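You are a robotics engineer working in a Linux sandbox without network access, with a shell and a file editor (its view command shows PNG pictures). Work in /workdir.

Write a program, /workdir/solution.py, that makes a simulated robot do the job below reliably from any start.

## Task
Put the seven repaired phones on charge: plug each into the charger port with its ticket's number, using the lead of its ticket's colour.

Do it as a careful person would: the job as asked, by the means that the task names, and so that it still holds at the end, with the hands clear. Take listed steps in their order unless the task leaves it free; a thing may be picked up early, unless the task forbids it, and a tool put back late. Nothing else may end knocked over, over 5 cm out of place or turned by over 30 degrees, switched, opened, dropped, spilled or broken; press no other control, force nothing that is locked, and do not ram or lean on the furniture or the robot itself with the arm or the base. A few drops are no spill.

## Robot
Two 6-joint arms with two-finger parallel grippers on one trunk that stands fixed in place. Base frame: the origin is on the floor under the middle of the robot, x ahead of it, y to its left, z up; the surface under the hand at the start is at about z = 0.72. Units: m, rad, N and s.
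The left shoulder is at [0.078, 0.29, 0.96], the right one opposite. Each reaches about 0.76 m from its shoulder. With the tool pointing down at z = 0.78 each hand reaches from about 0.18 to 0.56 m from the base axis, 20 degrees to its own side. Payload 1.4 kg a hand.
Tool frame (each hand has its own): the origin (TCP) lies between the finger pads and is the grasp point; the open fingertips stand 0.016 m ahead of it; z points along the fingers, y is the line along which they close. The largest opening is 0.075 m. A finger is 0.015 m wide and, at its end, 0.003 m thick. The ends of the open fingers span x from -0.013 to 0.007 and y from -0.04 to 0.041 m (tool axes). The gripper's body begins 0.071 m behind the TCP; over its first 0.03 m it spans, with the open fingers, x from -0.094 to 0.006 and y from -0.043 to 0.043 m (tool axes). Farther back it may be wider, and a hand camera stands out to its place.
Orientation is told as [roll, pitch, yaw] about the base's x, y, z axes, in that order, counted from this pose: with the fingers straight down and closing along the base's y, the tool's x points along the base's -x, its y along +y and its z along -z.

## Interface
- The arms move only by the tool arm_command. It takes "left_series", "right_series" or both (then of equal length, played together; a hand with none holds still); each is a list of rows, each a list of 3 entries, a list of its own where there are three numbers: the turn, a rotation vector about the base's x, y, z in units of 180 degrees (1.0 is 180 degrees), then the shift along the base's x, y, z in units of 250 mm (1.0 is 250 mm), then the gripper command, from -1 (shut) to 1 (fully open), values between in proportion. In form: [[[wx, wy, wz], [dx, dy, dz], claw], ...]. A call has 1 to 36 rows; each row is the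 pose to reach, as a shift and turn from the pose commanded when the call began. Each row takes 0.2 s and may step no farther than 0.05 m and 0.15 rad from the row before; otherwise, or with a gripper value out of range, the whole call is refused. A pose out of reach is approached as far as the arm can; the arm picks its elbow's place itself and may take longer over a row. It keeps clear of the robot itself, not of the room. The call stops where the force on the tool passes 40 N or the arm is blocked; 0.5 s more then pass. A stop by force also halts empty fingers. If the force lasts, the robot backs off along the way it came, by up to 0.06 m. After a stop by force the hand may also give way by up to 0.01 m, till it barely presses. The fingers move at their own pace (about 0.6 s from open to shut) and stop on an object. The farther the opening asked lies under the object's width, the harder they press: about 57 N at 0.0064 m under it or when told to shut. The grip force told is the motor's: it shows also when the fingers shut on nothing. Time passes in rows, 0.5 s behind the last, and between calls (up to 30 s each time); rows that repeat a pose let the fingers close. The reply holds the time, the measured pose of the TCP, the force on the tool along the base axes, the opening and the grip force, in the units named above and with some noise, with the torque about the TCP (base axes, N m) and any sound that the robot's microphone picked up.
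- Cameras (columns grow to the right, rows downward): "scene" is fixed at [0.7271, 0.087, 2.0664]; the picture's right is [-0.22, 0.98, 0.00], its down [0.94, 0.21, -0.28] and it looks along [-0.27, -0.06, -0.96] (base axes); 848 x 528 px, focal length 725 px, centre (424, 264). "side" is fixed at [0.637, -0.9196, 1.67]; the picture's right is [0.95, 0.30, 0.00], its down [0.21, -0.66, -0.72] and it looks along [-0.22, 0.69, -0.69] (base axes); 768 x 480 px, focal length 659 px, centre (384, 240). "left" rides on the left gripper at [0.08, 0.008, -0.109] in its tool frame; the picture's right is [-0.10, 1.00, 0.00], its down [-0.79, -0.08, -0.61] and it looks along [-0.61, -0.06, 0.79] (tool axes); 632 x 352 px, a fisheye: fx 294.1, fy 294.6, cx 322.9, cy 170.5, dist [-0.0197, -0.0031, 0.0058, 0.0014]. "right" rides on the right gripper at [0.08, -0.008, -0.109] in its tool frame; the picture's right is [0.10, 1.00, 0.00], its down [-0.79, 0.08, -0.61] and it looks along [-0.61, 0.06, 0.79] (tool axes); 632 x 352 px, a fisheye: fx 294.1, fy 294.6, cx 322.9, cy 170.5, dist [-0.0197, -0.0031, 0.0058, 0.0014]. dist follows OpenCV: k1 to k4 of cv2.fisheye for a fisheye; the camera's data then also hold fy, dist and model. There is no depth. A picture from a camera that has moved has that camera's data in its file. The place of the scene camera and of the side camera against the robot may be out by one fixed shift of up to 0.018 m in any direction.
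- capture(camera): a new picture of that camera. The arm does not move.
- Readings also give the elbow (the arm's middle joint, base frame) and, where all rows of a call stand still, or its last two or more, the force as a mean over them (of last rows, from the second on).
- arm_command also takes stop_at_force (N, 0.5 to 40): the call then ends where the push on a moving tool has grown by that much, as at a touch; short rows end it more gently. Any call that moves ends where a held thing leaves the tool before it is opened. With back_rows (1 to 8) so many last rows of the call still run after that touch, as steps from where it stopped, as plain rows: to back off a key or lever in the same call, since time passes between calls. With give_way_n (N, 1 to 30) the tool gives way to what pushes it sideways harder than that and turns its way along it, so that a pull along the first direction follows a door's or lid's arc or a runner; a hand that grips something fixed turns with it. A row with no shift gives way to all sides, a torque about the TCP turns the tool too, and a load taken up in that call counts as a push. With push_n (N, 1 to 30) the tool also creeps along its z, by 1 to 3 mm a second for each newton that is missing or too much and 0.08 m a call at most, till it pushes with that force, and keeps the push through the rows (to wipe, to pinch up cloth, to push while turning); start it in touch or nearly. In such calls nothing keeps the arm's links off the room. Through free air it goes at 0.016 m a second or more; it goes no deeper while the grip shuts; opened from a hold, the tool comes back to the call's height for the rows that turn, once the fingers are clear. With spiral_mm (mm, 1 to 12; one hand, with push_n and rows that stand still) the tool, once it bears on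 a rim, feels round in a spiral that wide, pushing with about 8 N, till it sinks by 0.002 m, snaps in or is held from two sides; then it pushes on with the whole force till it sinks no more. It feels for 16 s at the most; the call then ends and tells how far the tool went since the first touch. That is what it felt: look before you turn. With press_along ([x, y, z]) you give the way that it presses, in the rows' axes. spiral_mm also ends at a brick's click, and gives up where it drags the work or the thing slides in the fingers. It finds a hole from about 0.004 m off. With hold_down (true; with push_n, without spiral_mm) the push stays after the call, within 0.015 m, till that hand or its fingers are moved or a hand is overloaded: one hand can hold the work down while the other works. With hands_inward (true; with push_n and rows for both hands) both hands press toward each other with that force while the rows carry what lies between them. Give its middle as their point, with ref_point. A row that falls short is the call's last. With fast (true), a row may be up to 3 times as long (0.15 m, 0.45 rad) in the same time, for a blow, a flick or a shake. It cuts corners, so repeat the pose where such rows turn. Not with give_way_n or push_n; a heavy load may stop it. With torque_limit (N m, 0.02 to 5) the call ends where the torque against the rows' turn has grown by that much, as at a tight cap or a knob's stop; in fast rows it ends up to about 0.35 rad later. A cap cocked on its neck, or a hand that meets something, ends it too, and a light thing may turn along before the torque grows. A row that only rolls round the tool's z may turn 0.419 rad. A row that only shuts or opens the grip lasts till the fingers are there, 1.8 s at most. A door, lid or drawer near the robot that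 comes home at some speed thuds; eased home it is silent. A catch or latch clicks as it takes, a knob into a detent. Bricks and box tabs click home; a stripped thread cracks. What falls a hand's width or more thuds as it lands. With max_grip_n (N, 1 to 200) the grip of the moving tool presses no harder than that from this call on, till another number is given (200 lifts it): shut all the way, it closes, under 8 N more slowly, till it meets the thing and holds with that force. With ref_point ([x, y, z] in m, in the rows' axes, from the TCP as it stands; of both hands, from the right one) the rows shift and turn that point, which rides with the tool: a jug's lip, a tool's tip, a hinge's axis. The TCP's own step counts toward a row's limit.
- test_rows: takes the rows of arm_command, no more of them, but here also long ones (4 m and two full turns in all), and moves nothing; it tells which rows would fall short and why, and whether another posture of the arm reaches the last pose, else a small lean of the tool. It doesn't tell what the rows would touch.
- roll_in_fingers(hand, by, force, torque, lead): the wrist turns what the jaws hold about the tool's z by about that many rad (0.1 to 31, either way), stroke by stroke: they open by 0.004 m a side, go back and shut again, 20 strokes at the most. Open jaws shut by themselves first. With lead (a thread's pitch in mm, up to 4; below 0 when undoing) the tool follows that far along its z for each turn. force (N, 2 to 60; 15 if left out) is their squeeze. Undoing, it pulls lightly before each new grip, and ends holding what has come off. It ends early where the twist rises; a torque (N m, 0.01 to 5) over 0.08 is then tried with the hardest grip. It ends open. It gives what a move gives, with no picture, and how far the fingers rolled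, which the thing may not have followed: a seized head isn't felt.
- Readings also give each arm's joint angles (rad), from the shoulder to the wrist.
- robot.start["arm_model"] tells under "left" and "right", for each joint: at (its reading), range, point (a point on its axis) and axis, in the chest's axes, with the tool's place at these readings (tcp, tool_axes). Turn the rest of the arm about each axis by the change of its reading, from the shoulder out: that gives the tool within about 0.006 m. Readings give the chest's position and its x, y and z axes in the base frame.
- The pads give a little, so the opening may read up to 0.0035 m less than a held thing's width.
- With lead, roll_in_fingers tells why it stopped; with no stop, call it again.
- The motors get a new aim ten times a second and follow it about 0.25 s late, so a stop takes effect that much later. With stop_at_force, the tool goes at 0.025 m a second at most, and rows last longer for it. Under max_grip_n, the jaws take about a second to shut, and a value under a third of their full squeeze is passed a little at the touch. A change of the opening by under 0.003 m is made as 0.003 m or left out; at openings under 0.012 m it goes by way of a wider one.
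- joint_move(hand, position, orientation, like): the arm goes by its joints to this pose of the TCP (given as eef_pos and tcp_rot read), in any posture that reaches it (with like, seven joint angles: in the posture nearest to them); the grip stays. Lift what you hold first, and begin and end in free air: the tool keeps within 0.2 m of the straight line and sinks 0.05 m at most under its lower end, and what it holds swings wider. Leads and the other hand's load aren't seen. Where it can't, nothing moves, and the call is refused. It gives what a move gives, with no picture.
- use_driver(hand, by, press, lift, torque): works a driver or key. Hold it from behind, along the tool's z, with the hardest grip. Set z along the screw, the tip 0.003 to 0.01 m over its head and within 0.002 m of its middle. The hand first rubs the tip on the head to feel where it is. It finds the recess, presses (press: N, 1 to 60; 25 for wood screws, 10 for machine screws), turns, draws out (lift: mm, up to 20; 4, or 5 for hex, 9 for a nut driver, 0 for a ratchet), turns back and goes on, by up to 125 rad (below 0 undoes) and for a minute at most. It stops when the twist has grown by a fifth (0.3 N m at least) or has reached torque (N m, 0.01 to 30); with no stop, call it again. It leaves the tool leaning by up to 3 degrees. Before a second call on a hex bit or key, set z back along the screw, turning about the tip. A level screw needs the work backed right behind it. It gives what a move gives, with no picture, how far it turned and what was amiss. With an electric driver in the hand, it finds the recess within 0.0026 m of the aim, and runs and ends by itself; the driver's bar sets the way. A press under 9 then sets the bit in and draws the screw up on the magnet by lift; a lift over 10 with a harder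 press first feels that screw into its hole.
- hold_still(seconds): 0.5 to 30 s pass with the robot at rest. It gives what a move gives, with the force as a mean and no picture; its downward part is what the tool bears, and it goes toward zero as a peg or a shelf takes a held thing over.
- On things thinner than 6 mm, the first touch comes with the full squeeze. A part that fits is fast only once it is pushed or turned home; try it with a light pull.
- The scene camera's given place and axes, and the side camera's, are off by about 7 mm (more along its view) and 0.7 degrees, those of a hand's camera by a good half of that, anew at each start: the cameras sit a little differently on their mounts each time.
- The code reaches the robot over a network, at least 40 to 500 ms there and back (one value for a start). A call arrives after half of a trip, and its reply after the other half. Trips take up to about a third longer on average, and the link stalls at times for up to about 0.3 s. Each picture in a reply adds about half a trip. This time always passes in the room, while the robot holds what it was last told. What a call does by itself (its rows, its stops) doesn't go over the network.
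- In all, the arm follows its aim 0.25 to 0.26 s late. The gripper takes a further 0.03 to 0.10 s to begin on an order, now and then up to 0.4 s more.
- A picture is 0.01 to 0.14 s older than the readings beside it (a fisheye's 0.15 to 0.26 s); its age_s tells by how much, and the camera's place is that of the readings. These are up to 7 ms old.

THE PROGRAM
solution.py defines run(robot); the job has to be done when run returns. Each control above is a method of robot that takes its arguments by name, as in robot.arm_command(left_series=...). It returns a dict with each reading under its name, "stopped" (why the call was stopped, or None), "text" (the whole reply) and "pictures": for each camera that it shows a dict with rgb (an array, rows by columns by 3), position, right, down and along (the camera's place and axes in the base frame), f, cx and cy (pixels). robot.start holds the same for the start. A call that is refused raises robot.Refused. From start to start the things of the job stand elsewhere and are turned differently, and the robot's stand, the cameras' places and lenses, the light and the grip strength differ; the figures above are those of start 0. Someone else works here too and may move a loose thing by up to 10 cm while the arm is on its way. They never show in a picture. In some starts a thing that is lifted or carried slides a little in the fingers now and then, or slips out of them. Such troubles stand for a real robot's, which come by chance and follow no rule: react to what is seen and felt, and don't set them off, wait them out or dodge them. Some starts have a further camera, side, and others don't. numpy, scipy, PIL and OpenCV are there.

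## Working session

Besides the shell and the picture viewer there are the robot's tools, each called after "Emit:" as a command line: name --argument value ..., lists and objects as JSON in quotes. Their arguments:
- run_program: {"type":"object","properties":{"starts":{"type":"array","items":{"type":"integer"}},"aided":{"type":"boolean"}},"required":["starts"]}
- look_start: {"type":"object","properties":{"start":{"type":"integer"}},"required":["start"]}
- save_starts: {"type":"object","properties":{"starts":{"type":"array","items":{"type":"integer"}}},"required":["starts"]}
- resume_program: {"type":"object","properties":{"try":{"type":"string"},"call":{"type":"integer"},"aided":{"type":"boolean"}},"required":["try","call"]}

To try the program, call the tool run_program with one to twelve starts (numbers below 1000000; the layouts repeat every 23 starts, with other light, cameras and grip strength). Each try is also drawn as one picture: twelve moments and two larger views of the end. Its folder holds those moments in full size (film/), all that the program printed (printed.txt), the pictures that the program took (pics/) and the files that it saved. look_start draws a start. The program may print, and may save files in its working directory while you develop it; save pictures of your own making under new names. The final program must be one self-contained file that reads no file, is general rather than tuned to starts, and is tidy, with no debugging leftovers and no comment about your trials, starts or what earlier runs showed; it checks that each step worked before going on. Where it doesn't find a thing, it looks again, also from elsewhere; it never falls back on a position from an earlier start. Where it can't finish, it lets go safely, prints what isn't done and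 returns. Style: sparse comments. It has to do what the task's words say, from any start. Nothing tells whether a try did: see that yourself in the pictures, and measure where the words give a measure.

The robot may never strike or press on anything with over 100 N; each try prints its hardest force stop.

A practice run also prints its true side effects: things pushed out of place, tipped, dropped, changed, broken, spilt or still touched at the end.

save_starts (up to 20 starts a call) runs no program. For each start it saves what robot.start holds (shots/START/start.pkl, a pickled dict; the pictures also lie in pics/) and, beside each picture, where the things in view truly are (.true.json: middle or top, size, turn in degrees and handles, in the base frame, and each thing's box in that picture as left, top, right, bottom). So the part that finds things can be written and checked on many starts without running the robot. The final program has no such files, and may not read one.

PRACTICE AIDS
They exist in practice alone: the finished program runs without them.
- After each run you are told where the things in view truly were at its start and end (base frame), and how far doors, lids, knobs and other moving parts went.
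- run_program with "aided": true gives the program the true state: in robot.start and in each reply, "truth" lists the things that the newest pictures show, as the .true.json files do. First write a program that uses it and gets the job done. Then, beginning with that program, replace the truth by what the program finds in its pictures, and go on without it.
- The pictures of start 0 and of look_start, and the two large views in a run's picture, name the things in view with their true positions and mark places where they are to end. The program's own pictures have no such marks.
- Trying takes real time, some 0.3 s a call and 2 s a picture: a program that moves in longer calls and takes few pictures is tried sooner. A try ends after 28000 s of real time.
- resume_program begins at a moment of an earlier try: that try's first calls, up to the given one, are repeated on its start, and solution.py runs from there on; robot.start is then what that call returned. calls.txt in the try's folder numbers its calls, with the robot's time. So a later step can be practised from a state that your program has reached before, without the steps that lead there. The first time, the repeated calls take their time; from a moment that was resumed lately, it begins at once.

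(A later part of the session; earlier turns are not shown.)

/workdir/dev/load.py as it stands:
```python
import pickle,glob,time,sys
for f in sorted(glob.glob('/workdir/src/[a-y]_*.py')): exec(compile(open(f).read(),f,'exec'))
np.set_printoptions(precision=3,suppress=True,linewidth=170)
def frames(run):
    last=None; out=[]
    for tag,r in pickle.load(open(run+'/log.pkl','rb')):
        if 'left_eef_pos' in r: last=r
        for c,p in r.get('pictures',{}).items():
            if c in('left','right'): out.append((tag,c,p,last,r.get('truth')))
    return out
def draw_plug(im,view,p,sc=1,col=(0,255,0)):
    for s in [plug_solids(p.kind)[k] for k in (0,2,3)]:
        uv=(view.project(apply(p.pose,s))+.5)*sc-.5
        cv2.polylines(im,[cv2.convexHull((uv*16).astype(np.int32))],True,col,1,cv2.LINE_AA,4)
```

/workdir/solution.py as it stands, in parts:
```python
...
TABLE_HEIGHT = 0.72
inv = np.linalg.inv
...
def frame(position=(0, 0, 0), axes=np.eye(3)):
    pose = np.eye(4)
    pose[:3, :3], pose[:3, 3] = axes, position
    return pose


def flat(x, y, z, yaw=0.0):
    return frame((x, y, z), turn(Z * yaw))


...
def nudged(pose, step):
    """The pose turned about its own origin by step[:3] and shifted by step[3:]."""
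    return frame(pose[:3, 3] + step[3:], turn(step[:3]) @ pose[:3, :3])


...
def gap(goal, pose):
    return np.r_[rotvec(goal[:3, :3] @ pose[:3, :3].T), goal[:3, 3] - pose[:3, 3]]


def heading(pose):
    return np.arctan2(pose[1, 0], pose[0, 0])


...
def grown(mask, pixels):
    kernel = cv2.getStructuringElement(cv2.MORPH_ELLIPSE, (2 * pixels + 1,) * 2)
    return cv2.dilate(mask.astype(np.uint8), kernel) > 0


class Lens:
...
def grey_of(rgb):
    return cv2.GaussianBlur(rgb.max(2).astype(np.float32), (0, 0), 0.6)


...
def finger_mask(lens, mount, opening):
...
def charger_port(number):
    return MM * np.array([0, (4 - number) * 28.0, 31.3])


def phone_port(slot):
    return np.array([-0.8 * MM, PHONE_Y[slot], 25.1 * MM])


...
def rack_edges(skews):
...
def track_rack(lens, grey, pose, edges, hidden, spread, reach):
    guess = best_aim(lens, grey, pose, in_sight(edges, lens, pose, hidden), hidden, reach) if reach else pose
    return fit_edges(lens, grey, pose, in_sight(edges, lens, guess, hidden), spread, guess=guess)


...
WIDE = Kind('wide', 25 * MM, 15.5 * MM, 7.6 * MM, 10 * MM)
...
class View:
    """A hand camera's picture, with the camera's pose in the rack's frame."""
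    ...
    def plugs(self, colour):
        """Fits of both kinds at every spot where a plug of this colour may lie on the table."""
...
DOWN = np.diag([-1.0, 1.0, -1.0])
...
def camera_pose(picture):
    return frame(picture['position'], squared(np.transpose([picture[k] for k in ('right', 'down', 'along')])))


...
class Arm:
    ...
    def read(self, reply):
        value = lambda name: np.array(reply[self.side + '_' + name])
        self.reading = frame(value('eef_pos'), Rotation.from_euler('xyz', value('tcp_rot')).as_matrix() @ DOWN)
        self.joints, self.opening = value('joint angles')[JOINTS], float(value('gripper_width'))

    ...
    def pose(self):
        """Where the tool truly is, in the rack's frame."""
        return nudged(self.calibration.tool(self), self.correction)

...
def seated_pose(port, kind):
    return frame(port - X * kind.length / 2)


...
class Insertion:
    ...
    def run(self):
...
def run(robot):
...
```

```bash
cd /workdir && sed -n 314,575p solution.py; cat dev/vn.py dev/tail.py
```

```text
# ---------------------------------------------------------------- leads in a picture

HUES = {'green': -2.6, 'yellow': -1.53, 'orange': -0.75, 'red': 0.0, 'purple': 1.18, 'blue': 2.03}
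LEAST_SATURATION, LEAST_WHEN_BRIGHT = np.array([[0.3, 0.42, 0.42, 0.42, 0.42, 0.42], [0.3, 0.22, 0.22, 0.3, 0.42, 0.42]])
COLOURS = list(HUES) + ['white']
TABLE_ZONE = ((-0.34, 0.008), (-0.48, 0.56))

Kind = namedtuple('Kind', 'name length width height shell')
WIDE = Kind('wide', 25 * MM, 15.5 * MM, 7.6 * MM, 10 * MM)
NARROW = Kind('narrow', 22 * MM, 11.5 * MM, 6.4 * MM, 6.5 * MM)
KINDS = (WIDE, NARROW)
CABLE = Kind('cable', 17 * MM, 3.8 * MM, 3.8 * MM, 0)
SLEEVE = (9 * MM, 3.6 * MM, 2.6 * MM)

Plug = namedtuple('Plug', 'colour kind pose misfit seen')
Strand = namedtuple('Strand', 'kind pose distance')


def hue_of(tone):
    """Nearest hue and saturation of colours that are given relative to the table's."""
    hue = np.arctan2(tone[..., 2] - tone[..., 1], tone[..., 0] - tone[..., 1])
    nearest = np.cos(hue[..., None] - np.array(list(HUES.values()), np.float32)).argmax(-1)
    return nearest, np.ptp(tone, axis=-1) / (tone.max(-1) + 0.05)


def tone_of(rgb, table):
    """Colours relative to the table's, with the red and green put back that overexposed yellow and orange have lost."""
    red, green, blue = cv2.split(rgb.astype(np.float32))
    burnt = ramp(green, 244, 252) * ramp(green / table[..., 1] - blue / table[..., 2], 0.02, 0.08)
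    green = np.maximum(green, 1.8 * burnt * blue)
    full = blue + (green - blue) * np.where(green - blue > 0.73 * (red - blue), 1.2, 2.0)
    return np.dstack([red + ramp(red, 238, 250) * np.maximum(full - red, 0), green, blue]) / table


def plug_solids(kind):
    """Corners of a plug's body, top face, sleeve and metal shell; the origin is the body's middle."""
    box = np.array(list(itertools.product((1, -1), repeat=3))) / 2
    ring = np.array([(0, np.cos(a), np.sin(a)) for a in np.arange(8) * np.pi / 4])
    body, end = box * kind[1:4], X * kind.length / 2
    sleeve = np.vstack([ring * SLEEVE[1] - end, ring * SLEEVE[2] - end - X * SLEEVE[0]])
    shell = box * [kind.shell, 0.72 * kind.width, 0.5 * kind.height] + end + X * kind.shell / 2
    return body, body[::2], sleeve, shell


def outside(corners, pixels):
    """Signed distance of pixels from the convex outline of the corners."""
    hull = corners[cv2.convexHull(corners.astype(np.float32), returnPoints=False)[:, 0]]
    side = np.roll(hull, -1, 0) - hull
    normal = side[:, ::-1] * [1, -1] / (norm(side, axis=1, keepdims=True) + 1e-9)
    return (pixels @ normal.T - (hull * normal).sum(1)).max(1)


class View:
    """A hand camera's picture, with the camera's pose in the rack's frame."""

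    def __init__(self, lens, rgb, pose, fingers):
        self.lens, self.rgb, self.pose, self.fingers = lens, rgb, pose, fingers
        rays = lens.rays @ pose[:3, :3].T
        ground = pose[:3, 3] - rays * (pose[2, 3] / np.minimum(rays[..., 2:], -1e-3))
        self.open = ~grown(fingers, 1)
        self.below_ports = ground[..., 0] * pose[2, 3] < 0.018 * (ground[..., 0] - pose[0, 3])
        self.table = self.open.copy()
        for axis, (low, high) in enumerate(TABLE_ZONE):
            self.table &= (ground[..., axis] > low) & (ground[..., axis] < high)
        middle = self.table & (ground[..., 0] > -0.24) & (ground[..., 1] > -0.4) & (ground[..., 1] < 0.48)
        self.tone = self.relative_to_table(rgb, middle if middle.sum() > 500 else ~fingers)
        nearest, saturation = hue_of(self.tone)
        lit = ramp(self.tone.max(2) * (1 + self.table), 0.2, 0.35)
        coloured = saturation * lit > np.where(self.tone.max(2) > 1.2, LEAST_WHEN_BRIGHT[nearest], LEAST_SATURATION[nearest])
        strong = grown(coloured, 2)
        tint = np.maximum(ramp(saturation, 0.04, 0.65) * lit * strong, 0.9 * ~grown(~coloured, 1))
        self.share = {colour: (tint * (nearest == k)).astype(np.float32) for k, colour in enumerate(HUES)}
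        red, green, blue = cv2.split(self.tone)
        pale = ramp((blue - red) / (blue + 0.05), 0.03, 0.15) * ramp(blue / (green + 0.01), 0.9, 0.98) * ~strong
        self.pale = np.maximum(pale * ramp(blue, 0.28, 0.42), ramp(0.85 - red, 0, 0.15) * self.table * ~strong)
        self.shade = ramp(0.5 - self.tone.max(2), 0, 0.15)
        self.share['white'] = (pale * ramp(blue, 0.4, 0.8) + ramp(blue, 1.15, 1.75) * ~strong) / 2
        self.leads = sum(self.share.values())

    def relative_to_table(self, rgb, where):
        usual = np.median(rgb[where], 0)
        plain = self.table & (abs(np.log((rgb + 1.0) / usual)).max(2) < 0.35)
        small = np.where(plain[..., None], rgb, usual).astype(np.uint8)[::4, ::4]
        local = cv2.resize(cv2.medianBlur(np.ascontiguousarray(small), 19).astype(np.float32), rgb.shape[1::-1])
        return tone_of(rgb, cv2.GaussianBlur(local, (0, 0), 8) + 1)

    def project(self, points):
        return self.lens.project(self.pose, points)

    def at(self, image, points):
        return sample(image.astype(np.float32, copy=False), self.project(points))

    def fit_plug(self, colour, kind, guess, moves=((X * MM, Y * MM), (Z / 20,)), close=False):
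        """Lays a plug's outline on the picture; other leads and the fingers may hide part of it.

        A plug close to the hand may be off the table, and in the hand's shadow."""
        solids, levels, image = plug_solids(kind), (1, 0, 1), self.share[colour]
        known = (self.open if close else self.table) * (1 - ramp(self.leads - image, 0.2, 0.6))
        if colour == 'white' and close:
            image, known = self.pale, known * self.below_ports
        elif colour == 'white':
            levels = (0.55, 1, 0.9)
        if close:
            known = known * np.maximum(image, 1 - 0.85 * self.shade)
        steps = np.array([np.r_[0, 0, 0, d] for d in moves[0]] + [np.r_[w, 0, 0, 0] for w in moves[1]])
        state = np.zeros(len(steps))
        outline = lambda v, solid: self.project(apply(nudged(guess, v @ steps), solid))
        for margin in (4 * MM, 2.5 * MM):
            box = outline(state, solids[0] + np.sign(solids[0]) * [margin, margin, margin / 3])
            region = cv2.fillConvexPoly(np.zeros(known.shape, np.uint8), cv2.convexHull(box.round().astype(np.int32)), 1)
            rows, columns = np.nonzero(region * known)
            if len(rows) < 40:
                return Plug(colour, kind, guess, 9.0, 0.0)
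            pixels, weight, share = np.c_[columns, rows], known[rows, columns], image[rows, columns]

            def cover(v):
                inside = lambda solid: 0.5 - 0.5 * np.tanh(outside(outline(v, solid), pixels))
                gain = lambda part, rest: (weight * part) @ rest / ((weight * part) @ part + 1e-6)
                model = np.max([level * inside(solid) for solid, level in zip(solids, levels) if level], 0)
                shell = inside(solids[3]) * (1 - inside(solids[0])) if colour == 'white' else 0 * model
                model = model * np.clip(gain(model, share), 0.7, 1.05)
                return model + shell * (np.clip(gain(shell, share - model), 0, 1) if close else 0.25)

            state = least_squares(lambda v: np.r_[weight * (cover(v) - share), 0.05 * v], state,
                                  max_nfev=12, xtol=0.01, ftol=1e-3).x
        model, body = cover(state), outline(state, solids[0])
        misfit = weight @ (model - share) ** 2 / (weight @ model ** 2 + 1)
        seen = weight[outside(body, pixels) < 0].sum() / cv2.contourArea(cv2.convexHull(body.astype(np.float32)))
        return Plug(colour, kind, nudged(guess, state @ steps), misfit, min(seen, 1.0))

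    def plugs(self, colour):
        """Fits of both kinds at every spot where a plug of this colour may lie on the table."""
        cell, zone = 1.5 * MM, TABLE_ZONE
        x, y = np.meshgrid(np.arange(*zone[0], cell), np.arange(*zone[1], cell), indexing='ij')
        own = ramp(self.share[colour], 0.1, 0.6) * self.table
        layers = [self.at(own, np.dstack([x, y, 0 * x + z * MM])) for z in (1.2, 3.5, 5.8)]
        solid, low, framed = np.min(layers, 0), layers[1], self.at(~self.lens.rim, np.dstack([x, y, 0 * x]))
        blobs = cv2.GaussianBlur(solid, (0, 0), 3.5 * MM / cell)
        peaks = np.argwhere((blobs > 0.5) & (blobs == cv2.dilate(blobs, np.ones((11, 11)))))
        alone = blobs - cv2.GaussianBlur(solid, (0, 0), 14 * MM / cell)
        inner = np.array(list(itertools.product((-8, -4, 0, 4, 8), (-4, 0, 4))))
        outer = np.array([(a, b) for a in (-8, -3, 3, 8) for b in (-10.5, 10.5)] + [(16, -4), (16, 0), (16, 4)]
                         + [(-17, 7), (-17, -7)])
        tail = np.array([(-15, 0), (-18, 0), (-21, 0), (-24, 0)])
        beside_tail = np.array([(a, b) for a in (-20, -23) for b in (-5.5, 5.5)])
        yaws = np.arange(36) * np.pi / 18
        spin = np.array([turn(Z * a)[:2, :2] for a in yaws]) * MM / cell
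        shifts = np.array(list(itertools.product(range(-4, 5, 2), repeat=2)))
        found = []
        for peak in sorted(peaks, key=lambda p: -alone[tuple(p)])[:12]:
            def mean(image, points):
                cells = peak + shifts[:, None, None] + np.einsum('yab,nb->yna', spin, points)
                return sample(image, cells[..., ::-1]).mean(-1)

            score = mean(solid, inner) - mean(solid, outer) + 0.5 * mean(low, tail)
            s, a = np.unravel_index((score + 0.08 * np.cos(yaws)).argmax(), score.shape)
            spot = np.array(zone)[:, 0] + (peak + shifts[s]) * cell
            # Glare may look like a white plug, but it has no thin cable, or is cut off by the picture's edge.
            glare = colour == 'white' and ((mean(low, tail) - mean(low, beside_tail))[s, a] < 0.4
                                           or mean(framed, outer)[s, a] < 0.95)
            if score[s, a] > 0.6 and not glare and all(norm(spot - fits[0].pose[:2, 3]) > 0.012 for fits in found):
                found.append([self.fit_plug(colour, kind, flat(*spot, kind.height / 2, yaws[a])) for kind in KINDS])
        return found

    def strands(self, colour, point):
        """Where this lead lies bare enough for the fingers, by the distance along it from a point.

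        Each strand heads along the lead toward that point."""
        span = np.arange(-150, 151)
        points = np.dstack([*np.meshgrid(point[0] + span * MM, point[1] + span * MM, indexing='ij'),
                            np.full((len(span),) * 2, 2 * MM)])
        own = self.at(ramp(self.share[colour], 0.1, 0.5) * self.table, points)
        busy = self.at(np.maximum(ramp(self.leads, 0.25, 0.6), ~self.table), points)
        foreign = self.at(ramp(self.leads - self.share[colour], 0.25, 0.6), points)
        u, v = np.mgrid[-15:16, -15:16]
        yaws, line, score = np.arange(18) * np.pi / 18, [], []
        mean = lambda image, patch: cv2.filter2D(image, -1, patch / patch.sum())
        for yaw in yaws:
            along, across = abs(u * np.cos(yaw) + v * np.sin(yaw)), abs(v * np.cos(yaw) - u * np.sin(yaw))
            between, under = (along < 9) & (across < 6), (along < 9) & (across > 5) & (across < 12)
            line.append(mean(own, (along < 8) & (across < 1.2)) - 1.5 * mean(foreign, between))
            score.append(line[-1] - 4 * mean(busy, under) - 4 * mean(foreign, between))
        score = np.array(score)
        trace = grown(np.max(line, 0) > 0.35, 5)
        if not trace.any():
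            return []
        apart = np.where(trace, np.hypot(*np.meshgrid(span, span)), np.inf)
        distance, reached = np.full(trace.shape, np.inf), apart == apart.min()
        for step in range(0, 300, 2):
            distance[reached] = np.minimum(distance[reached], apart.min() + step)
            reached = grown(reached, 2) & trace
        distance = np.where(np.isinf(distance), 300 + apart, distance)
        best = score.max(0)
        strands = []
        for cell in np.argwhere((best > 0.6) & (best >= cv2.dilate(best, np.ones((5, 5)))))[:, :, None]:
            yaw = yaws[score[:, cell[0, 0], cell[1, 0]].argmax()]
            ends = (cell + np.outer([np.cos(yaw), np.sin(yaw)], [5, -5])).round().astype(int).clip(0, len(span) - 1)
            yaw += np.pi * np.less(*distance[tuple(ends)][::-1])
            strands.append(Strand(CABLE, flat(*points[tuple(cell[:, 0])], yaw), distance[tuple(cell[:, 0])] * MM))
        return sorted(strands, key=lambda strand: strand.distance)

    def find_port(self, port, kind):
        """The port's place, put right sideways by where its dark mouth shows."""
        a, b = PORT_HALF if kind is WIDE else SOCKET_HALF
        y, z = (grid.ravel() for grid in np.mgrid[-a - MM:a + MM:30j, -b - MM:b + MM:14j])
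        shifts = MM * np.mgrid[-3:3.1:0.5, -3:3.1:0.2, 0:1].reshape(3, -1).T
        points = port + shifts[:, None] + np.c_[0 * y, y, z]
        weight = self.at(self.open, points) + 1e-6
        seen, model = (values - np.average(values + 0 * weight, 1, weight)[:, None] for values in (
            np.log(self.at(self.rgb.max(2), points) + 10), np.tanh(np.maximum(abs(y) - a, abs(z) - b) * 3 / MM)))
        dot = lambda u, v: (weight * u * v).sum(1)
        likeness = dot(seen, model) / np.sqrt(dot(seen, seen) * dot(model, model) + 1e-9) * (weight.mean(1) > 0.55)
        return port + Y * shifts[likeness.argmax()] * (likeness.max() > 0.85)

    def crossed(self, plug, leads):
        """The area in square mm that these leads cover close around a plug's front and ahead of it."""
        kind, half = plug.kind, plug.kind.width / 2 + 5.6 * MM
        x, y = np.mgrid[7 * MM - kind.length / 2:tip_of(kind)[0] + 6 * MM:MM, -half:half:MM]
        points = apply(plug.pose, np.c_[x.ravel(), y.ravel(), 0 * x.ravel()])
        pixels = self.project(points)
        bare = np.all([outside(self.project(apply(plug.pose, solid)), pixels) > 3 for solid in plug_solids(kind)], 0)
        return (self.at(ramp(leads, 0.25, 0.6) * self.below_ports, points) * bare).sum()

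    def overlooks(self, points):
        ray = self.pose[:3, 3] - points
        return (ray[..., 2] > 0.55 * norm(ray, axis=-1)) & (self.at(self.table, points) > 0.5)

    def cable(self, colour, points):
        """Whether this lead shows at points of the table. Broad patches of glare don't count as the white one."""
        own = (ramp(self.share[colour], 0.2, 0.6) * self.table).astype(np.float32)
        if colour == 'white':
            own = cv2.morphologyEx(own, cv2.MORPH_TOPHAT, np.ones((9, 9)))
        return (self.at(own, points) > 0.5) & self.overlooks(points)

    def cover(self, points, colour):
        """How much this lead, the other leads and the fingers each cover points of the table."""
        layers = ramp(self.share[colour], 0.25, 0.6), ramp(self.leads - self.share[colour], 0.25, 0.6)
        return [self.at(layer * self.open, points) for layer in layers] + [1 - self.at(self.open, points)]


def runs_into(strand, plug):
    """Whether a strand lies shortly behind this plug and heads for its sleeve."""
    way = (apply(plug.pose, -X * plug.kind.length / 2) - strand.pose[:3, 3]) * [1, 1, 0]
    return 0.012 < norm(way) < 0.085 and min(way @ plug.pose[:3, 0], way @ strand.pose[:3, 0]) > 0.9 * norm(way)


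def trails(strand, port):
    """Whether a strand lies close to a plug in this port, or where its cable runs."""
    x, y, _ = strand.pose[:3, 3] - port
    return np.hypot(x, y) < 0.045 or abs(y) < -0.25 * x


def trace(colour, views):
    """The points of the table that longer stretches of this lead cover, as most of the views agree."""
    x, y = np.mgrid[-0.3:0:2 * MM, -0.48:0.56:2 * MM]
    points = np.dstack([x, y, 0 * x + 2 * MM])
    votes = sum(grown(view.cable(colour, points), 1) - 0.45 * view.overlooks(points) for view in views)
    _, labels, boxes, _ = cv2.connectedComponentsWithStats(grown(votes > 0.3, 2).astype(np.uint8))
    long = (norm(boxes[:, 2:4], axis=1) > 30) & (np.bincount(labels[votes > 0.3], minlength=len(boxes)) > 60)
    return points[(votes > 0.3) & long[labels], :2]


# vn.py run out scale cols w h calls...   : crops of looks round the fingertips with the model drawn in
import sys,json
exec(open('/workdir/dev/load.py').read())
def lens_of(run,side):
    j=json.load(open(run+'/pics/000_%s.json'%side)); j['rgb']=np.zeros((352,632,3),np.uint8); return Lens(j)
def views_of(run):
    L={s:lens_of(run,s) for s in SIDES}; out={}
    for r in pickle.load(open(run+'/notes.pkl','rb')):
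        if 'jpg' in r:
            r['rgb']=cv2.imdecode(r['jpg'],1); r['lens']=L[r['side']]; out[r['call']]=r
    return out
def view_of(r): return View(r['lens'],r['rgb'],r['pose'],finger_mask(r['lens'],r['mount'],r['opening']))
KN={'wide':WIDE,'narrow':NARROW}
def crop(r,sc,w,h,draw=True,at=None,gamma=.8):
    lens=r['lens']; c=lens.project(r['mount'],MM*np.array([-8,0,26.])) if at is None else at
    x0,y0=int(np.clip(c[0]-w/2,0,632-w)),int(np.clip(c[1]-h/2,0,352-h))
    im=cv2.resize(r['rgb'][y0:y0+h,x0:x0+w,::-1].copy(),None,fx=sc,fy=sc,interpolation=cv2.INTER_CUBIC)
    im=(255*(im/255.)**gamma).astype(np.uint8)
    P=lambda p:((lens.project(r['pose'],p)-[x0,y0]+.5)*sc-.5)
    if draw:
        if r['held']:
            tool=r['pose']@inv(r['mount']); k=KN[r['held'][1]]
            for s in [plug_solids(k)[i] for i in (1,3)]:
                cv2.polylines(im,[cv2.convexHull((P(apply(tool@r['held'][2],s))*16).astype(np.int32))],True,(255,0,255),1,cv2.LINE_AA,4)
        for k in range(7):
            for m,a,b in ((charger_port(k+1),6.75,2.87),(phone_port(k),4.3,1.2)):
                cv2.polylines(im,[(P(m+MM*np.array([(0,a,b),(0,-a,b),(0,-a,-b),(0,a,-b)]))*16).astype(np.int32)],True,(0,255,0),1,cv2.LINE_AA,4)
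    cv2.putText(im,str(r['call']),(3,14),0,.5,(0,255,255),1)
    return im
def tile(ims,cols):
    while len(ims)%cols: ims.append(ims[0]*0)
    return np.vstack([np.hstack(ims[k:k+cols]) for k in range(0,len(ims),cols)])
if __name__=='__main__':
    out,sc,cols,w,h=sys.argv[1],float(sys.argv[2]),int(sys.argv[3]),int(sys.argv[4]),int(sys.argv[5]); ims=[]
    for a in sys.argv[6:]:
        if a.startswith('runs'): V=views_of(a); continue
        ims.append(crop(V[min(V,key=lambda k:abs(k-.1-int(a.rstrip('n'))))],sc,w,h,not a.endswith('n')))
    cv2.imwrite(out,tile(ims,cols))

import pickle as _pk, time as _t
_CAP=900; _LOG=[]; _N=[0]; _ROBOT=[None]
np.set_printoptions(precision=2,suppress=True,linewidth=200)
def _fmt(a):
    if isinstance(a,(float,np.floating)): return '%.4g'%a
    if isinstance(a,np.ndarray) and abs(a).max()<1 and a.size<4: return str(np.round(a*1e3,1))+'mm'
    return str(a)
def note(*a,view=None,arm=None):
    line='%d %s'%(_N[0],' '.join(map(_fmt,a))); rec=dict(line=line,call=_N[0])
    if view is not None: rec.update(jpg=cv2.imencode('.png',view.rgb)[1],pose=view.pose,mount=arm.mount,opening=arm.opening,side=arm.side,held=arm.held and (arm.held.colour,arm.held.kind.name,arm.held.pose),rack=arm.calibration.parts(arm.side)[0],truth=_ROBOT[0].truth)
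    _LOG.append(rec)
class _Spy:
    def __init__(s,r): s.r=r; s.start=r.start; s.Refused=r.Refused; s.truth=None
    def __getattr__(s,n):
        def f(**k):
            if _N[0]>=_CAP: raise SystemError('call cap')
            _N[0]+=1; rep=getattr(s.r,n)(**k); s.truth=rep.get('truth'); s.last=rep; return rep
        return f
_run=run
def run(robot):
    _ROBOT[0]=_Spy(robot); t=_t.time()
    try: _run(_ROBOT[0])
    except SystemError as e: print(e)
    finally:
        open('notes.txt','w').write('\n'.join(r['line'] for r in _LOG)+'\n'); _pk.dump(_LOG,open('notes.pkl','wb')); print('real %d s'%(_t.time()-t))
```

```bash
cd /workdir && cat dev/load.py; sed -n 210,313p solution.py; cat > dev/off.py <<'E'
import sys, json, glob
exec(open('/workdir/dev/vn.py').read().split("if __name__")[0])
def raw_view(run,n,rack,opening,corr=None):
    f=glob.glob('%s/pics/%03d_*.png'%(run,n))[0]; side=f.split('_')[-1][:-4]
    j=json.load(open(f[:-4]+'.json')); j['rgb']=cv2.imread(f)[...,::-1].copy(); lens=Lens(j)
    st=pickle.load(open('/workdir/shots/%s/start.pkl'%run.split('start')[-1],'rb'))
    p0=st['pictures'][side]
    rd=frame(np.array(st[side+'_eef_pos']),Rotation.from_euler('xyz',st[side+'_tcp_rot']).as_matrix()@DOWN)
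    mount=inv(rd)@camera_pose(p0)
    fingers=finger_mask(lens,mount,opening); pose=inv(rack)@camera_pose(j)
    if corr is not None: pose=nudged(pose,corr)
    for spread,reach in (((0.03,0.01),16),((0.06,0.02),30)):
        fit=track_rack(lens,grey_of(j['rgb']),pose,rack_edges([0]*7),grown(fingers,3),spread,reach)
        if fit.share>0.5: pose=fit.pose; break
    return View(lens,j['rgb'],pose,fingers),fit,gap(pose,inv(rack)@camera_pose(j))
E
cat > /tmp/t.py <<'E'
exec(open('/workdir/dev/off.py').read())
np.set_printoptions(precision=3,suppress=True)
print(charger_port(4),phone_port(0), seated_pose(charger_port(4),WIDE)[:3,3])
rack=flat(0.529-seated_pose(charger_port(4),WIDE)[0,3],-0.063-charger_port(4)[1],TABLE_HEIGHT,0)
for n,o in ((180,.075),(185,.075),(187,.075),(189,.075),(191,.075),(228,.075),(284,.0295),(286,.0295)):
    v,fit,c=raw_view('runs/041_start3001',n,rack,o)
    print(n,fit.matched,round(fit.share,2),c)
    for fits in v.plugs('blue'):
        print('   ',[(p.kind.name,p.pose[:2,3],int(np.degrees(heading(p.pose))),round(p.misfit,2),round(p.seen,2)) for p in fits])
E
python3 /tmp/t.py
```

```text
import pickle,glob,time,sys
for f in sorted(glob.glob('/workdir/src/[a-y]_*.py')): exec(compile(open(f).read(),f,'exec'))
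np.set_printoptions(precision=3,suppress=True,linewidth=170)
def frames(run):
    last=None; out=[]
    for tag,r in pickle.load(open(run+'/log.pkl','rb')):
        if 'left_eef_pos' in r: last=r
        for c,p in r.get('pictures',{}).items():
            if c in('left','right'): out.append((tag,c,p,last,r.get('truth')))
    return out
def draw_plug(im,view,p,sc=1,col=(0,255,0)):
    for s in [plug_solids(p.kind)[k] for k in (0,2,3)]:
        uv=(view.project(apply(p.pose,s))+.5)*sc-.5
        cv2.polylines(im,[cv2.convexHull((uv*16).astype(np.int32))],True,col,1,cv2.LINE_AA,4)
# ---------------------------------------------------------------- rack

CHARGER = MM * np.array([(0, -107.3, 20.1), (148.6, 107.3, 58.3)])
BASE_FRONT, BASE_ENDS = 14.1 * MM, (-0.3655, 0.4475)
PHONE_Y = [0.157 + 0.08165 * k for k in (3, 2, 1, 0)] + [-0.157 - 0.08165 * k for k in (0, 1, 2)]
TICKET_X, TICKET_Z, TICKET_HALF = 48.1 * MM, 31.45 * MM, (31.5 * MM, 25.4 * MM)
PORT_HALF, SOCKET_HALF = (6.75 * MM, 2.87 * MM), (4.3 * MM, 1.2 * MM)


def charger_port(number):
    return MM * np.array([0, (4 - number) * 28.0, 31.3])


def phone_port(slot):
    return np.array([-0.8 * MM, PHONE_Y[slot], 25.1 * MM])


def ticket_pose(slot, skew):
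    return flat(TICKET_X, PHONE_Y[slot], TICKET_Z, skew)


def rack_edges(skews):
    (x0, _, z0), (x1, y, z1) = CHARGER
    lines = [((x0, -y, z0), (x0, y, z0), Z, 24, 'charger'), ((x1, -y, z1), (x1, y, z1), -X, 12, 'charger'),
             ((BASE_FRONT, BASE_ENDS[0], 0), (BASE_FRONT, BASE_ENDS[1], 0), -X, 60, 'base')]
    for s in (1, -1):
        lines += [((x0, s * y, z0), (x0, s * y, z1), -s * Y, 5, 'flank'),
                  ((x0, s * y, z1), (x1, s * y, z1), -s * Y, 8, 'flank')]
    for k, skew in enumerate(skews):
        u, v, _, middle = ticket_pose(k, skew)[:3].T
        lines += rectangle(middle, u * TICKET_HALF[0], v * TICKET_HALF[1], 1, (6, 6), 'ticket %d' % k)
        lines += rectangle(charger_port(k + 1), Y * PORT_HALF[0], Z * PORT_HALF[1], -1, (3, 1), 'port')
        lines += rectangle(phone_port(k), Y * SOCKET_HALF[0], Z * SOCKET_HALF[1], -1, (3, 1), 'socket')
    return edges_of(lines)


def behind_charger(eye, points):
    ray = eye - points
    a, b = (CHARGER[0] + 0.5 * MM - points) / ray, (CHARGER[1] - 0.5 * MM - points) / ray
    enter, leave = np.minimum(a, b).max(-1), np.maximum(a, b).min(-1)
    return (enter < leave) & (leave > 0)


def in_sight(edges, lens, pose, hidden):
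    eye, points, part = pose[:3, 3], edges.points, edges.part
    ray = eye - points
    face_size = -ray[:, 0] / (ray ** 2).sum(1)
    seen = sample((~hidden).astype(np.float32), lens.project(pose, points)) > 0.99
    seen &= ~behind_charger(eye, points)
    seen &= (part != 'flank') | (ray[:, 1] * points[:, 1] < 0)
    seen &= (part != 'base') | (ray[:, 2] * BASE_FRONT < -ray[:, 0] * 0.017)
    seen &= ((part != 'socket') | (face_size > 3.3)) & ((part != 'port') | (face_size > 1.7))
    return Edges(*(column[seen] for column in edges))


def best_aim(lens, grey, pose, edges, hidden, reach):
    """The turn of the camera, up to `reach` pixels, that best lays the edges on the picture."""
    if len(edges.points) < 10:
        return pose
    uv, normal = edge_normals(lens, pose, edges)
    soft = cv2.GaussianBlur(np.log(grey + 25), (0, 0), 2)
    slope = np.dstack([cv2.Sobel(soft, -1, 1, 0), cv2.Sobel(soft, -1, 0, 1)]) / 8
    slope *= (~hidden / (norm(slope, axis=2) + 0.05))[..., None]
    angles = np.arange(-reach, reach + 1, 2) / lens.focal[0]
    turns = np.array(list(itertools.product(angles, angles, angles[::2])))
    flow = np.array([lens.project(pose @ frame(axes=turn(d)), edges.points) - uv for d in 1e-4 * np.eye(3)]) / 1e-4
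    score = (sample(slope, uv + np.einsum('tk,knd->tnd', turns, flow)) * normal).sum((1, 2))
    return pose @ frame(axes=turn(turns[score.argmax()]))


def track_rack(lens, grey, pose, edges, hidden, spread, reach):
    guess = best_aim(lens, grey, pose, in_sight(edges, lens, pose, hidden), hidden, reach) if reach else pose
    return fit_edges(lens, grey, pose, in_sight(edges, lens, guess, hidden), spread, guess=guess)


def find_rack(lens, grey, pose, edges, hidden):
    """Searches the whole table for the rack's pattern of light and dark; `pose` is in the base frame."""
    cell, corner = 0.008, np.array([-0.06, -0.42, 0])
    x, y = np.meshgrid(np.arange(corner[0], 0.17, cell), np.arange(corner[1], 0.5, cell), indexing='ij')
    pattern = np.zeros(x.shape, np.float32)
    pattern[(x < -0.02) | (y < BASE_ENDS[0] - 0.015) | (y > BASE_ENDS[1] + 0.015)] = 0.5
    pattern[(x > 0) & (x < 0.14) & (y > BASE_ENDS[0]) & (y < BASE_ENDS[1]) & (abs(y) > 0.14)] = -1
    pattern[(x > 0.01) & (x < 0.15) & (abs(y) < 0.09)] = 1
    for middle in PHONE_Y:
        pattern[(abs(x - TICKET_X) < TICKET_HALF[0]) & (abs(y - middle) < TICKET_HALF[1])] = 1
    light = np.log(grey + 8)
    level = np.percentile(light[:150][~hidden[:150]], [8, 60]).mean()
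    light = cv2.GaussianBlur((np.tanh(4 * (light - level)) * ~hidden).astype(np.float32), (0, 0), 1.5)
    x, y = np.meshgrid(np.arange(0.2, 0.95, cell), np.arange(-0.85, 0.85, cell), indexing='ij')
    grid, tilts, found = np.dstack([x, y, np.full(x.shape, TICKET_Z)]), np.radians([-6, -3, 0, 3, 6]), []
    for yaw, roll, pitch in itertools.product(np.radians(np.arange(-20, 21, 4)), tilts, tilts):
        camera = inv(flat(0, 0, TABLE_HEIGHT, yaw)) @ nudged(pose, np.r_[roll, pitch, 0, 0, 0, 0])
        match = cv2.matchTemplate(sample(light, lens.project(camera, grid)), pattern, cv2.TM_CCORR)
        at = np.unravel_index(match.argmax(), match.shape)
        found.append((match[at], shifted(camera, corner - grid[at] * [1, 1, 0])))
    fits = []
    for _, camera in sorted(found, key=lambda item: -item[0])[:4]:
        for reach in (10, 0):
            fit = track_rack(lens, grey, camera, edges, hidden, (0.06, 0.03), reach)
            camera = fit.pose
        fits.append(fit)
    return max(fits, key=lambda fit: fit.matched)


[0.    0.    0.031] [-0.001  0.402  0.025] [-0.013  0.     0.031]
180 201 0.85 [ 0.002  0.021  0.005  0.013  0.001 -0.002]
    [('wide', array([-0.149,  0.231]), 87, np.float64(0.12), np.float64(0.99)), ('narrow', array([-0.149,  0.232]), 89, np.float64(0.22), 1.0)]
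    [('wide', array([-0.154,  0.275]), 84, np.float64(0.01), np.float64(1.0)), ('narrow', array([-0.154,  0.277]), 88, np.float64(0.2), 1.0)]
    [('wide', array([-0.148,  0.187]), -83, np.float64(0.46), np.float64(1.0)), ('narrow', array([-0.148,  0.19 ]), -83, np.float64(0.52), 1.0)]
    [('wide', array([-0.138,  0.059]), -44, np.float64(0.56), np.float64(0.97)), ('narrow', array([-0.138,  0.059]), -43, np.float64(0.41), np.float64(0.94))]
185 203 0.91 [-0.013  0.013  0.007  0.012 -0.005 -0.001]
    [('wide', array([-0.154,  0.274]), 85, np.float64(0.01), np.float64(1.0)), ('narrow', array([-0.154,  0.274]), 84, np.float64(0.18), np.float64(1.0))]
    [('wide', array([-0.149,  0.23 ]), 87, np.float64(0.11), np.float64(1.0)), ('narrow', array([-0.149,  0.23 ]), 85, np.float64(0.17), 1.0)]
    [('wide', array([-0.148,  0.188]), -82, np.float64(0.53), 1.0), ('narrow', array([-0.148,  0.191]), -83, np.float64(0.53), 1.0)]
    [('wide', array([-0.112,  0.143]), -48, np.float64(0.55), np.float64(0.95)), ('narrow', array([-0.112,  0.145]), -46, np.float64(0.38), np.float64(0.98))]
    [('wide', array([-0.085,  0.118]), -49, np.float64(0.48), np.float64(0.83)), ('narrow', array([-0.088,  0.121]), -49, np.float64(0.36), np.float64(0.94))]
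    [('wide', array([-0.155,  0.08 ]), -64, np.float64(0.54), np.float64(0.99)), ('narrow', array([-0.156,  0.08 ]), -64, np.float64(0.38), 1.0)]
187 223 0.89 [ 0.012  0.021  0.006  0.014  0.001 -0.003]
    [('wide', array([-0.149,  0.232]), 89, np.float64(0.13), np.float64(1.0)), ('narrow', array([-0.149,  0.232]), 94, np.float64(0.22), 1.0)]
    [('wide', array([-0.154,  0.276]), 84, np.float64(0.01), 1.0), ('narrow', array([-0.153,  0.277]), 90, np.float64(0.21), np.float64(1.0))]
    [('wide', array([-0.148,  0.184]), -83, np.float64(0.42), np.float64(0.86)), ('narrow', array([-0.148,  0.189]), -83, np.float64(0.48), np.float64(0.99))]
189 25 0.42 [0. 0. 0. 0. 0. 0.]
    [('wide', array([-0.159,  0.278]), 83, np.float64(0.03), np.float64(1.0)), ('narrow', array([-0.159,  0.279]), 86, np.float64(0.21), np.float64(0.98))]
    [('wide', array([-0.121,  0.045]), -16, np.float64(0.54), np.float64(0.99)), ('narrow', array([-0.119,  0.045]), -11, np.float64(0.39), np.float64(0.97))]
191 96 0.9 [-0.012  0.004  0.02   0.005 -0.    -0.001]
    [('wide', array([-0.158,  0.279]), 85, np.float64(0.01), np.float64(0.96)), ('narrow', array([-0.158,  0.28 ]), 84, np.float64(0.2), np.float64(1.0))]
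    [('wide', array([-0.151,  0.238]), -61, np.float64(0.31), np.float64(0.52)), ('narrow', array([-0.152,  0.243]), -52, np.float64(0.41), np.float64(0.81))]
    [('wide', array([-0.159,  0.081]), -64, np.float64(0.51), np.float64(0.98)), ('narrow', array([-0.158,  0.079]), -63, np.float64(0.34), np.float64(0.99))]
228 243 0.88 [ 0.014  0.021  0.007  0.014  0.001 -0.004]
    [('wide', array([-0.15 ,  0.232]), 89, np.float64(0.12), np.float64(0.99)), ('narrow', array([-0.149,  0.232]), 93, np.float64(0.2), np.float64(0.99))]
    [('wide', array([-0.154,  0.275]), 84, np.float64(0.01), np.float64(1.0)), ('narrow', array([-0.154,  0.277]), 90, np.float64(0.2), np.float64(1.0))]
    [('wide', array([-0.148,  0.185]), -83, np.float64(0.46), 1.0), ('narrow', array([-0.148,  0.189]), -83, np.float64(0.55), 1.0)]
284 103 0.76 [-0.026  0.017  0.015 -0.005 -0.01  -0.004]
    [('wide', array([-0.154,  0.275]), 88, np.float64(0.06), np.float64(0.79)), ('narrow', array([-0.154,  0.271]), 97, np.float64(0.22), np.float64(0.93))]
    [('wide', array([-0.148,  0.225]), 88, np.float64(0.24), np.float64(0.99)), ('narrow', array([-0.147,  0.226]), 82, np.float64(0.2), 1.0)]
    [('wide', array([-0.165,  0.131]), 96, np.float64(0.36), np.float64(0.57)), ('narrow', array([-0.164,  0.132]), 92, np.float64(0.26), np.float64(0.66))]
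286 89 0.7 [-0.023  0.023  0.01  -0.003 -0.009 -0.003]
    [('wide', array([-0.152,  0.274]), 87, np.float64(0.11), np.float64(0.83)), ('narrow', array([-0.153,  0.271]), 96, np.float64(0.23), np.float64(0.9))]
    [('wide', array([-0.145,  0.222]), 96, np.float64(0.17), np.float64(0.78)), ('narrow', array([-0.147,  0.224]), 88, np.float64(0.19), 1.0)]
```

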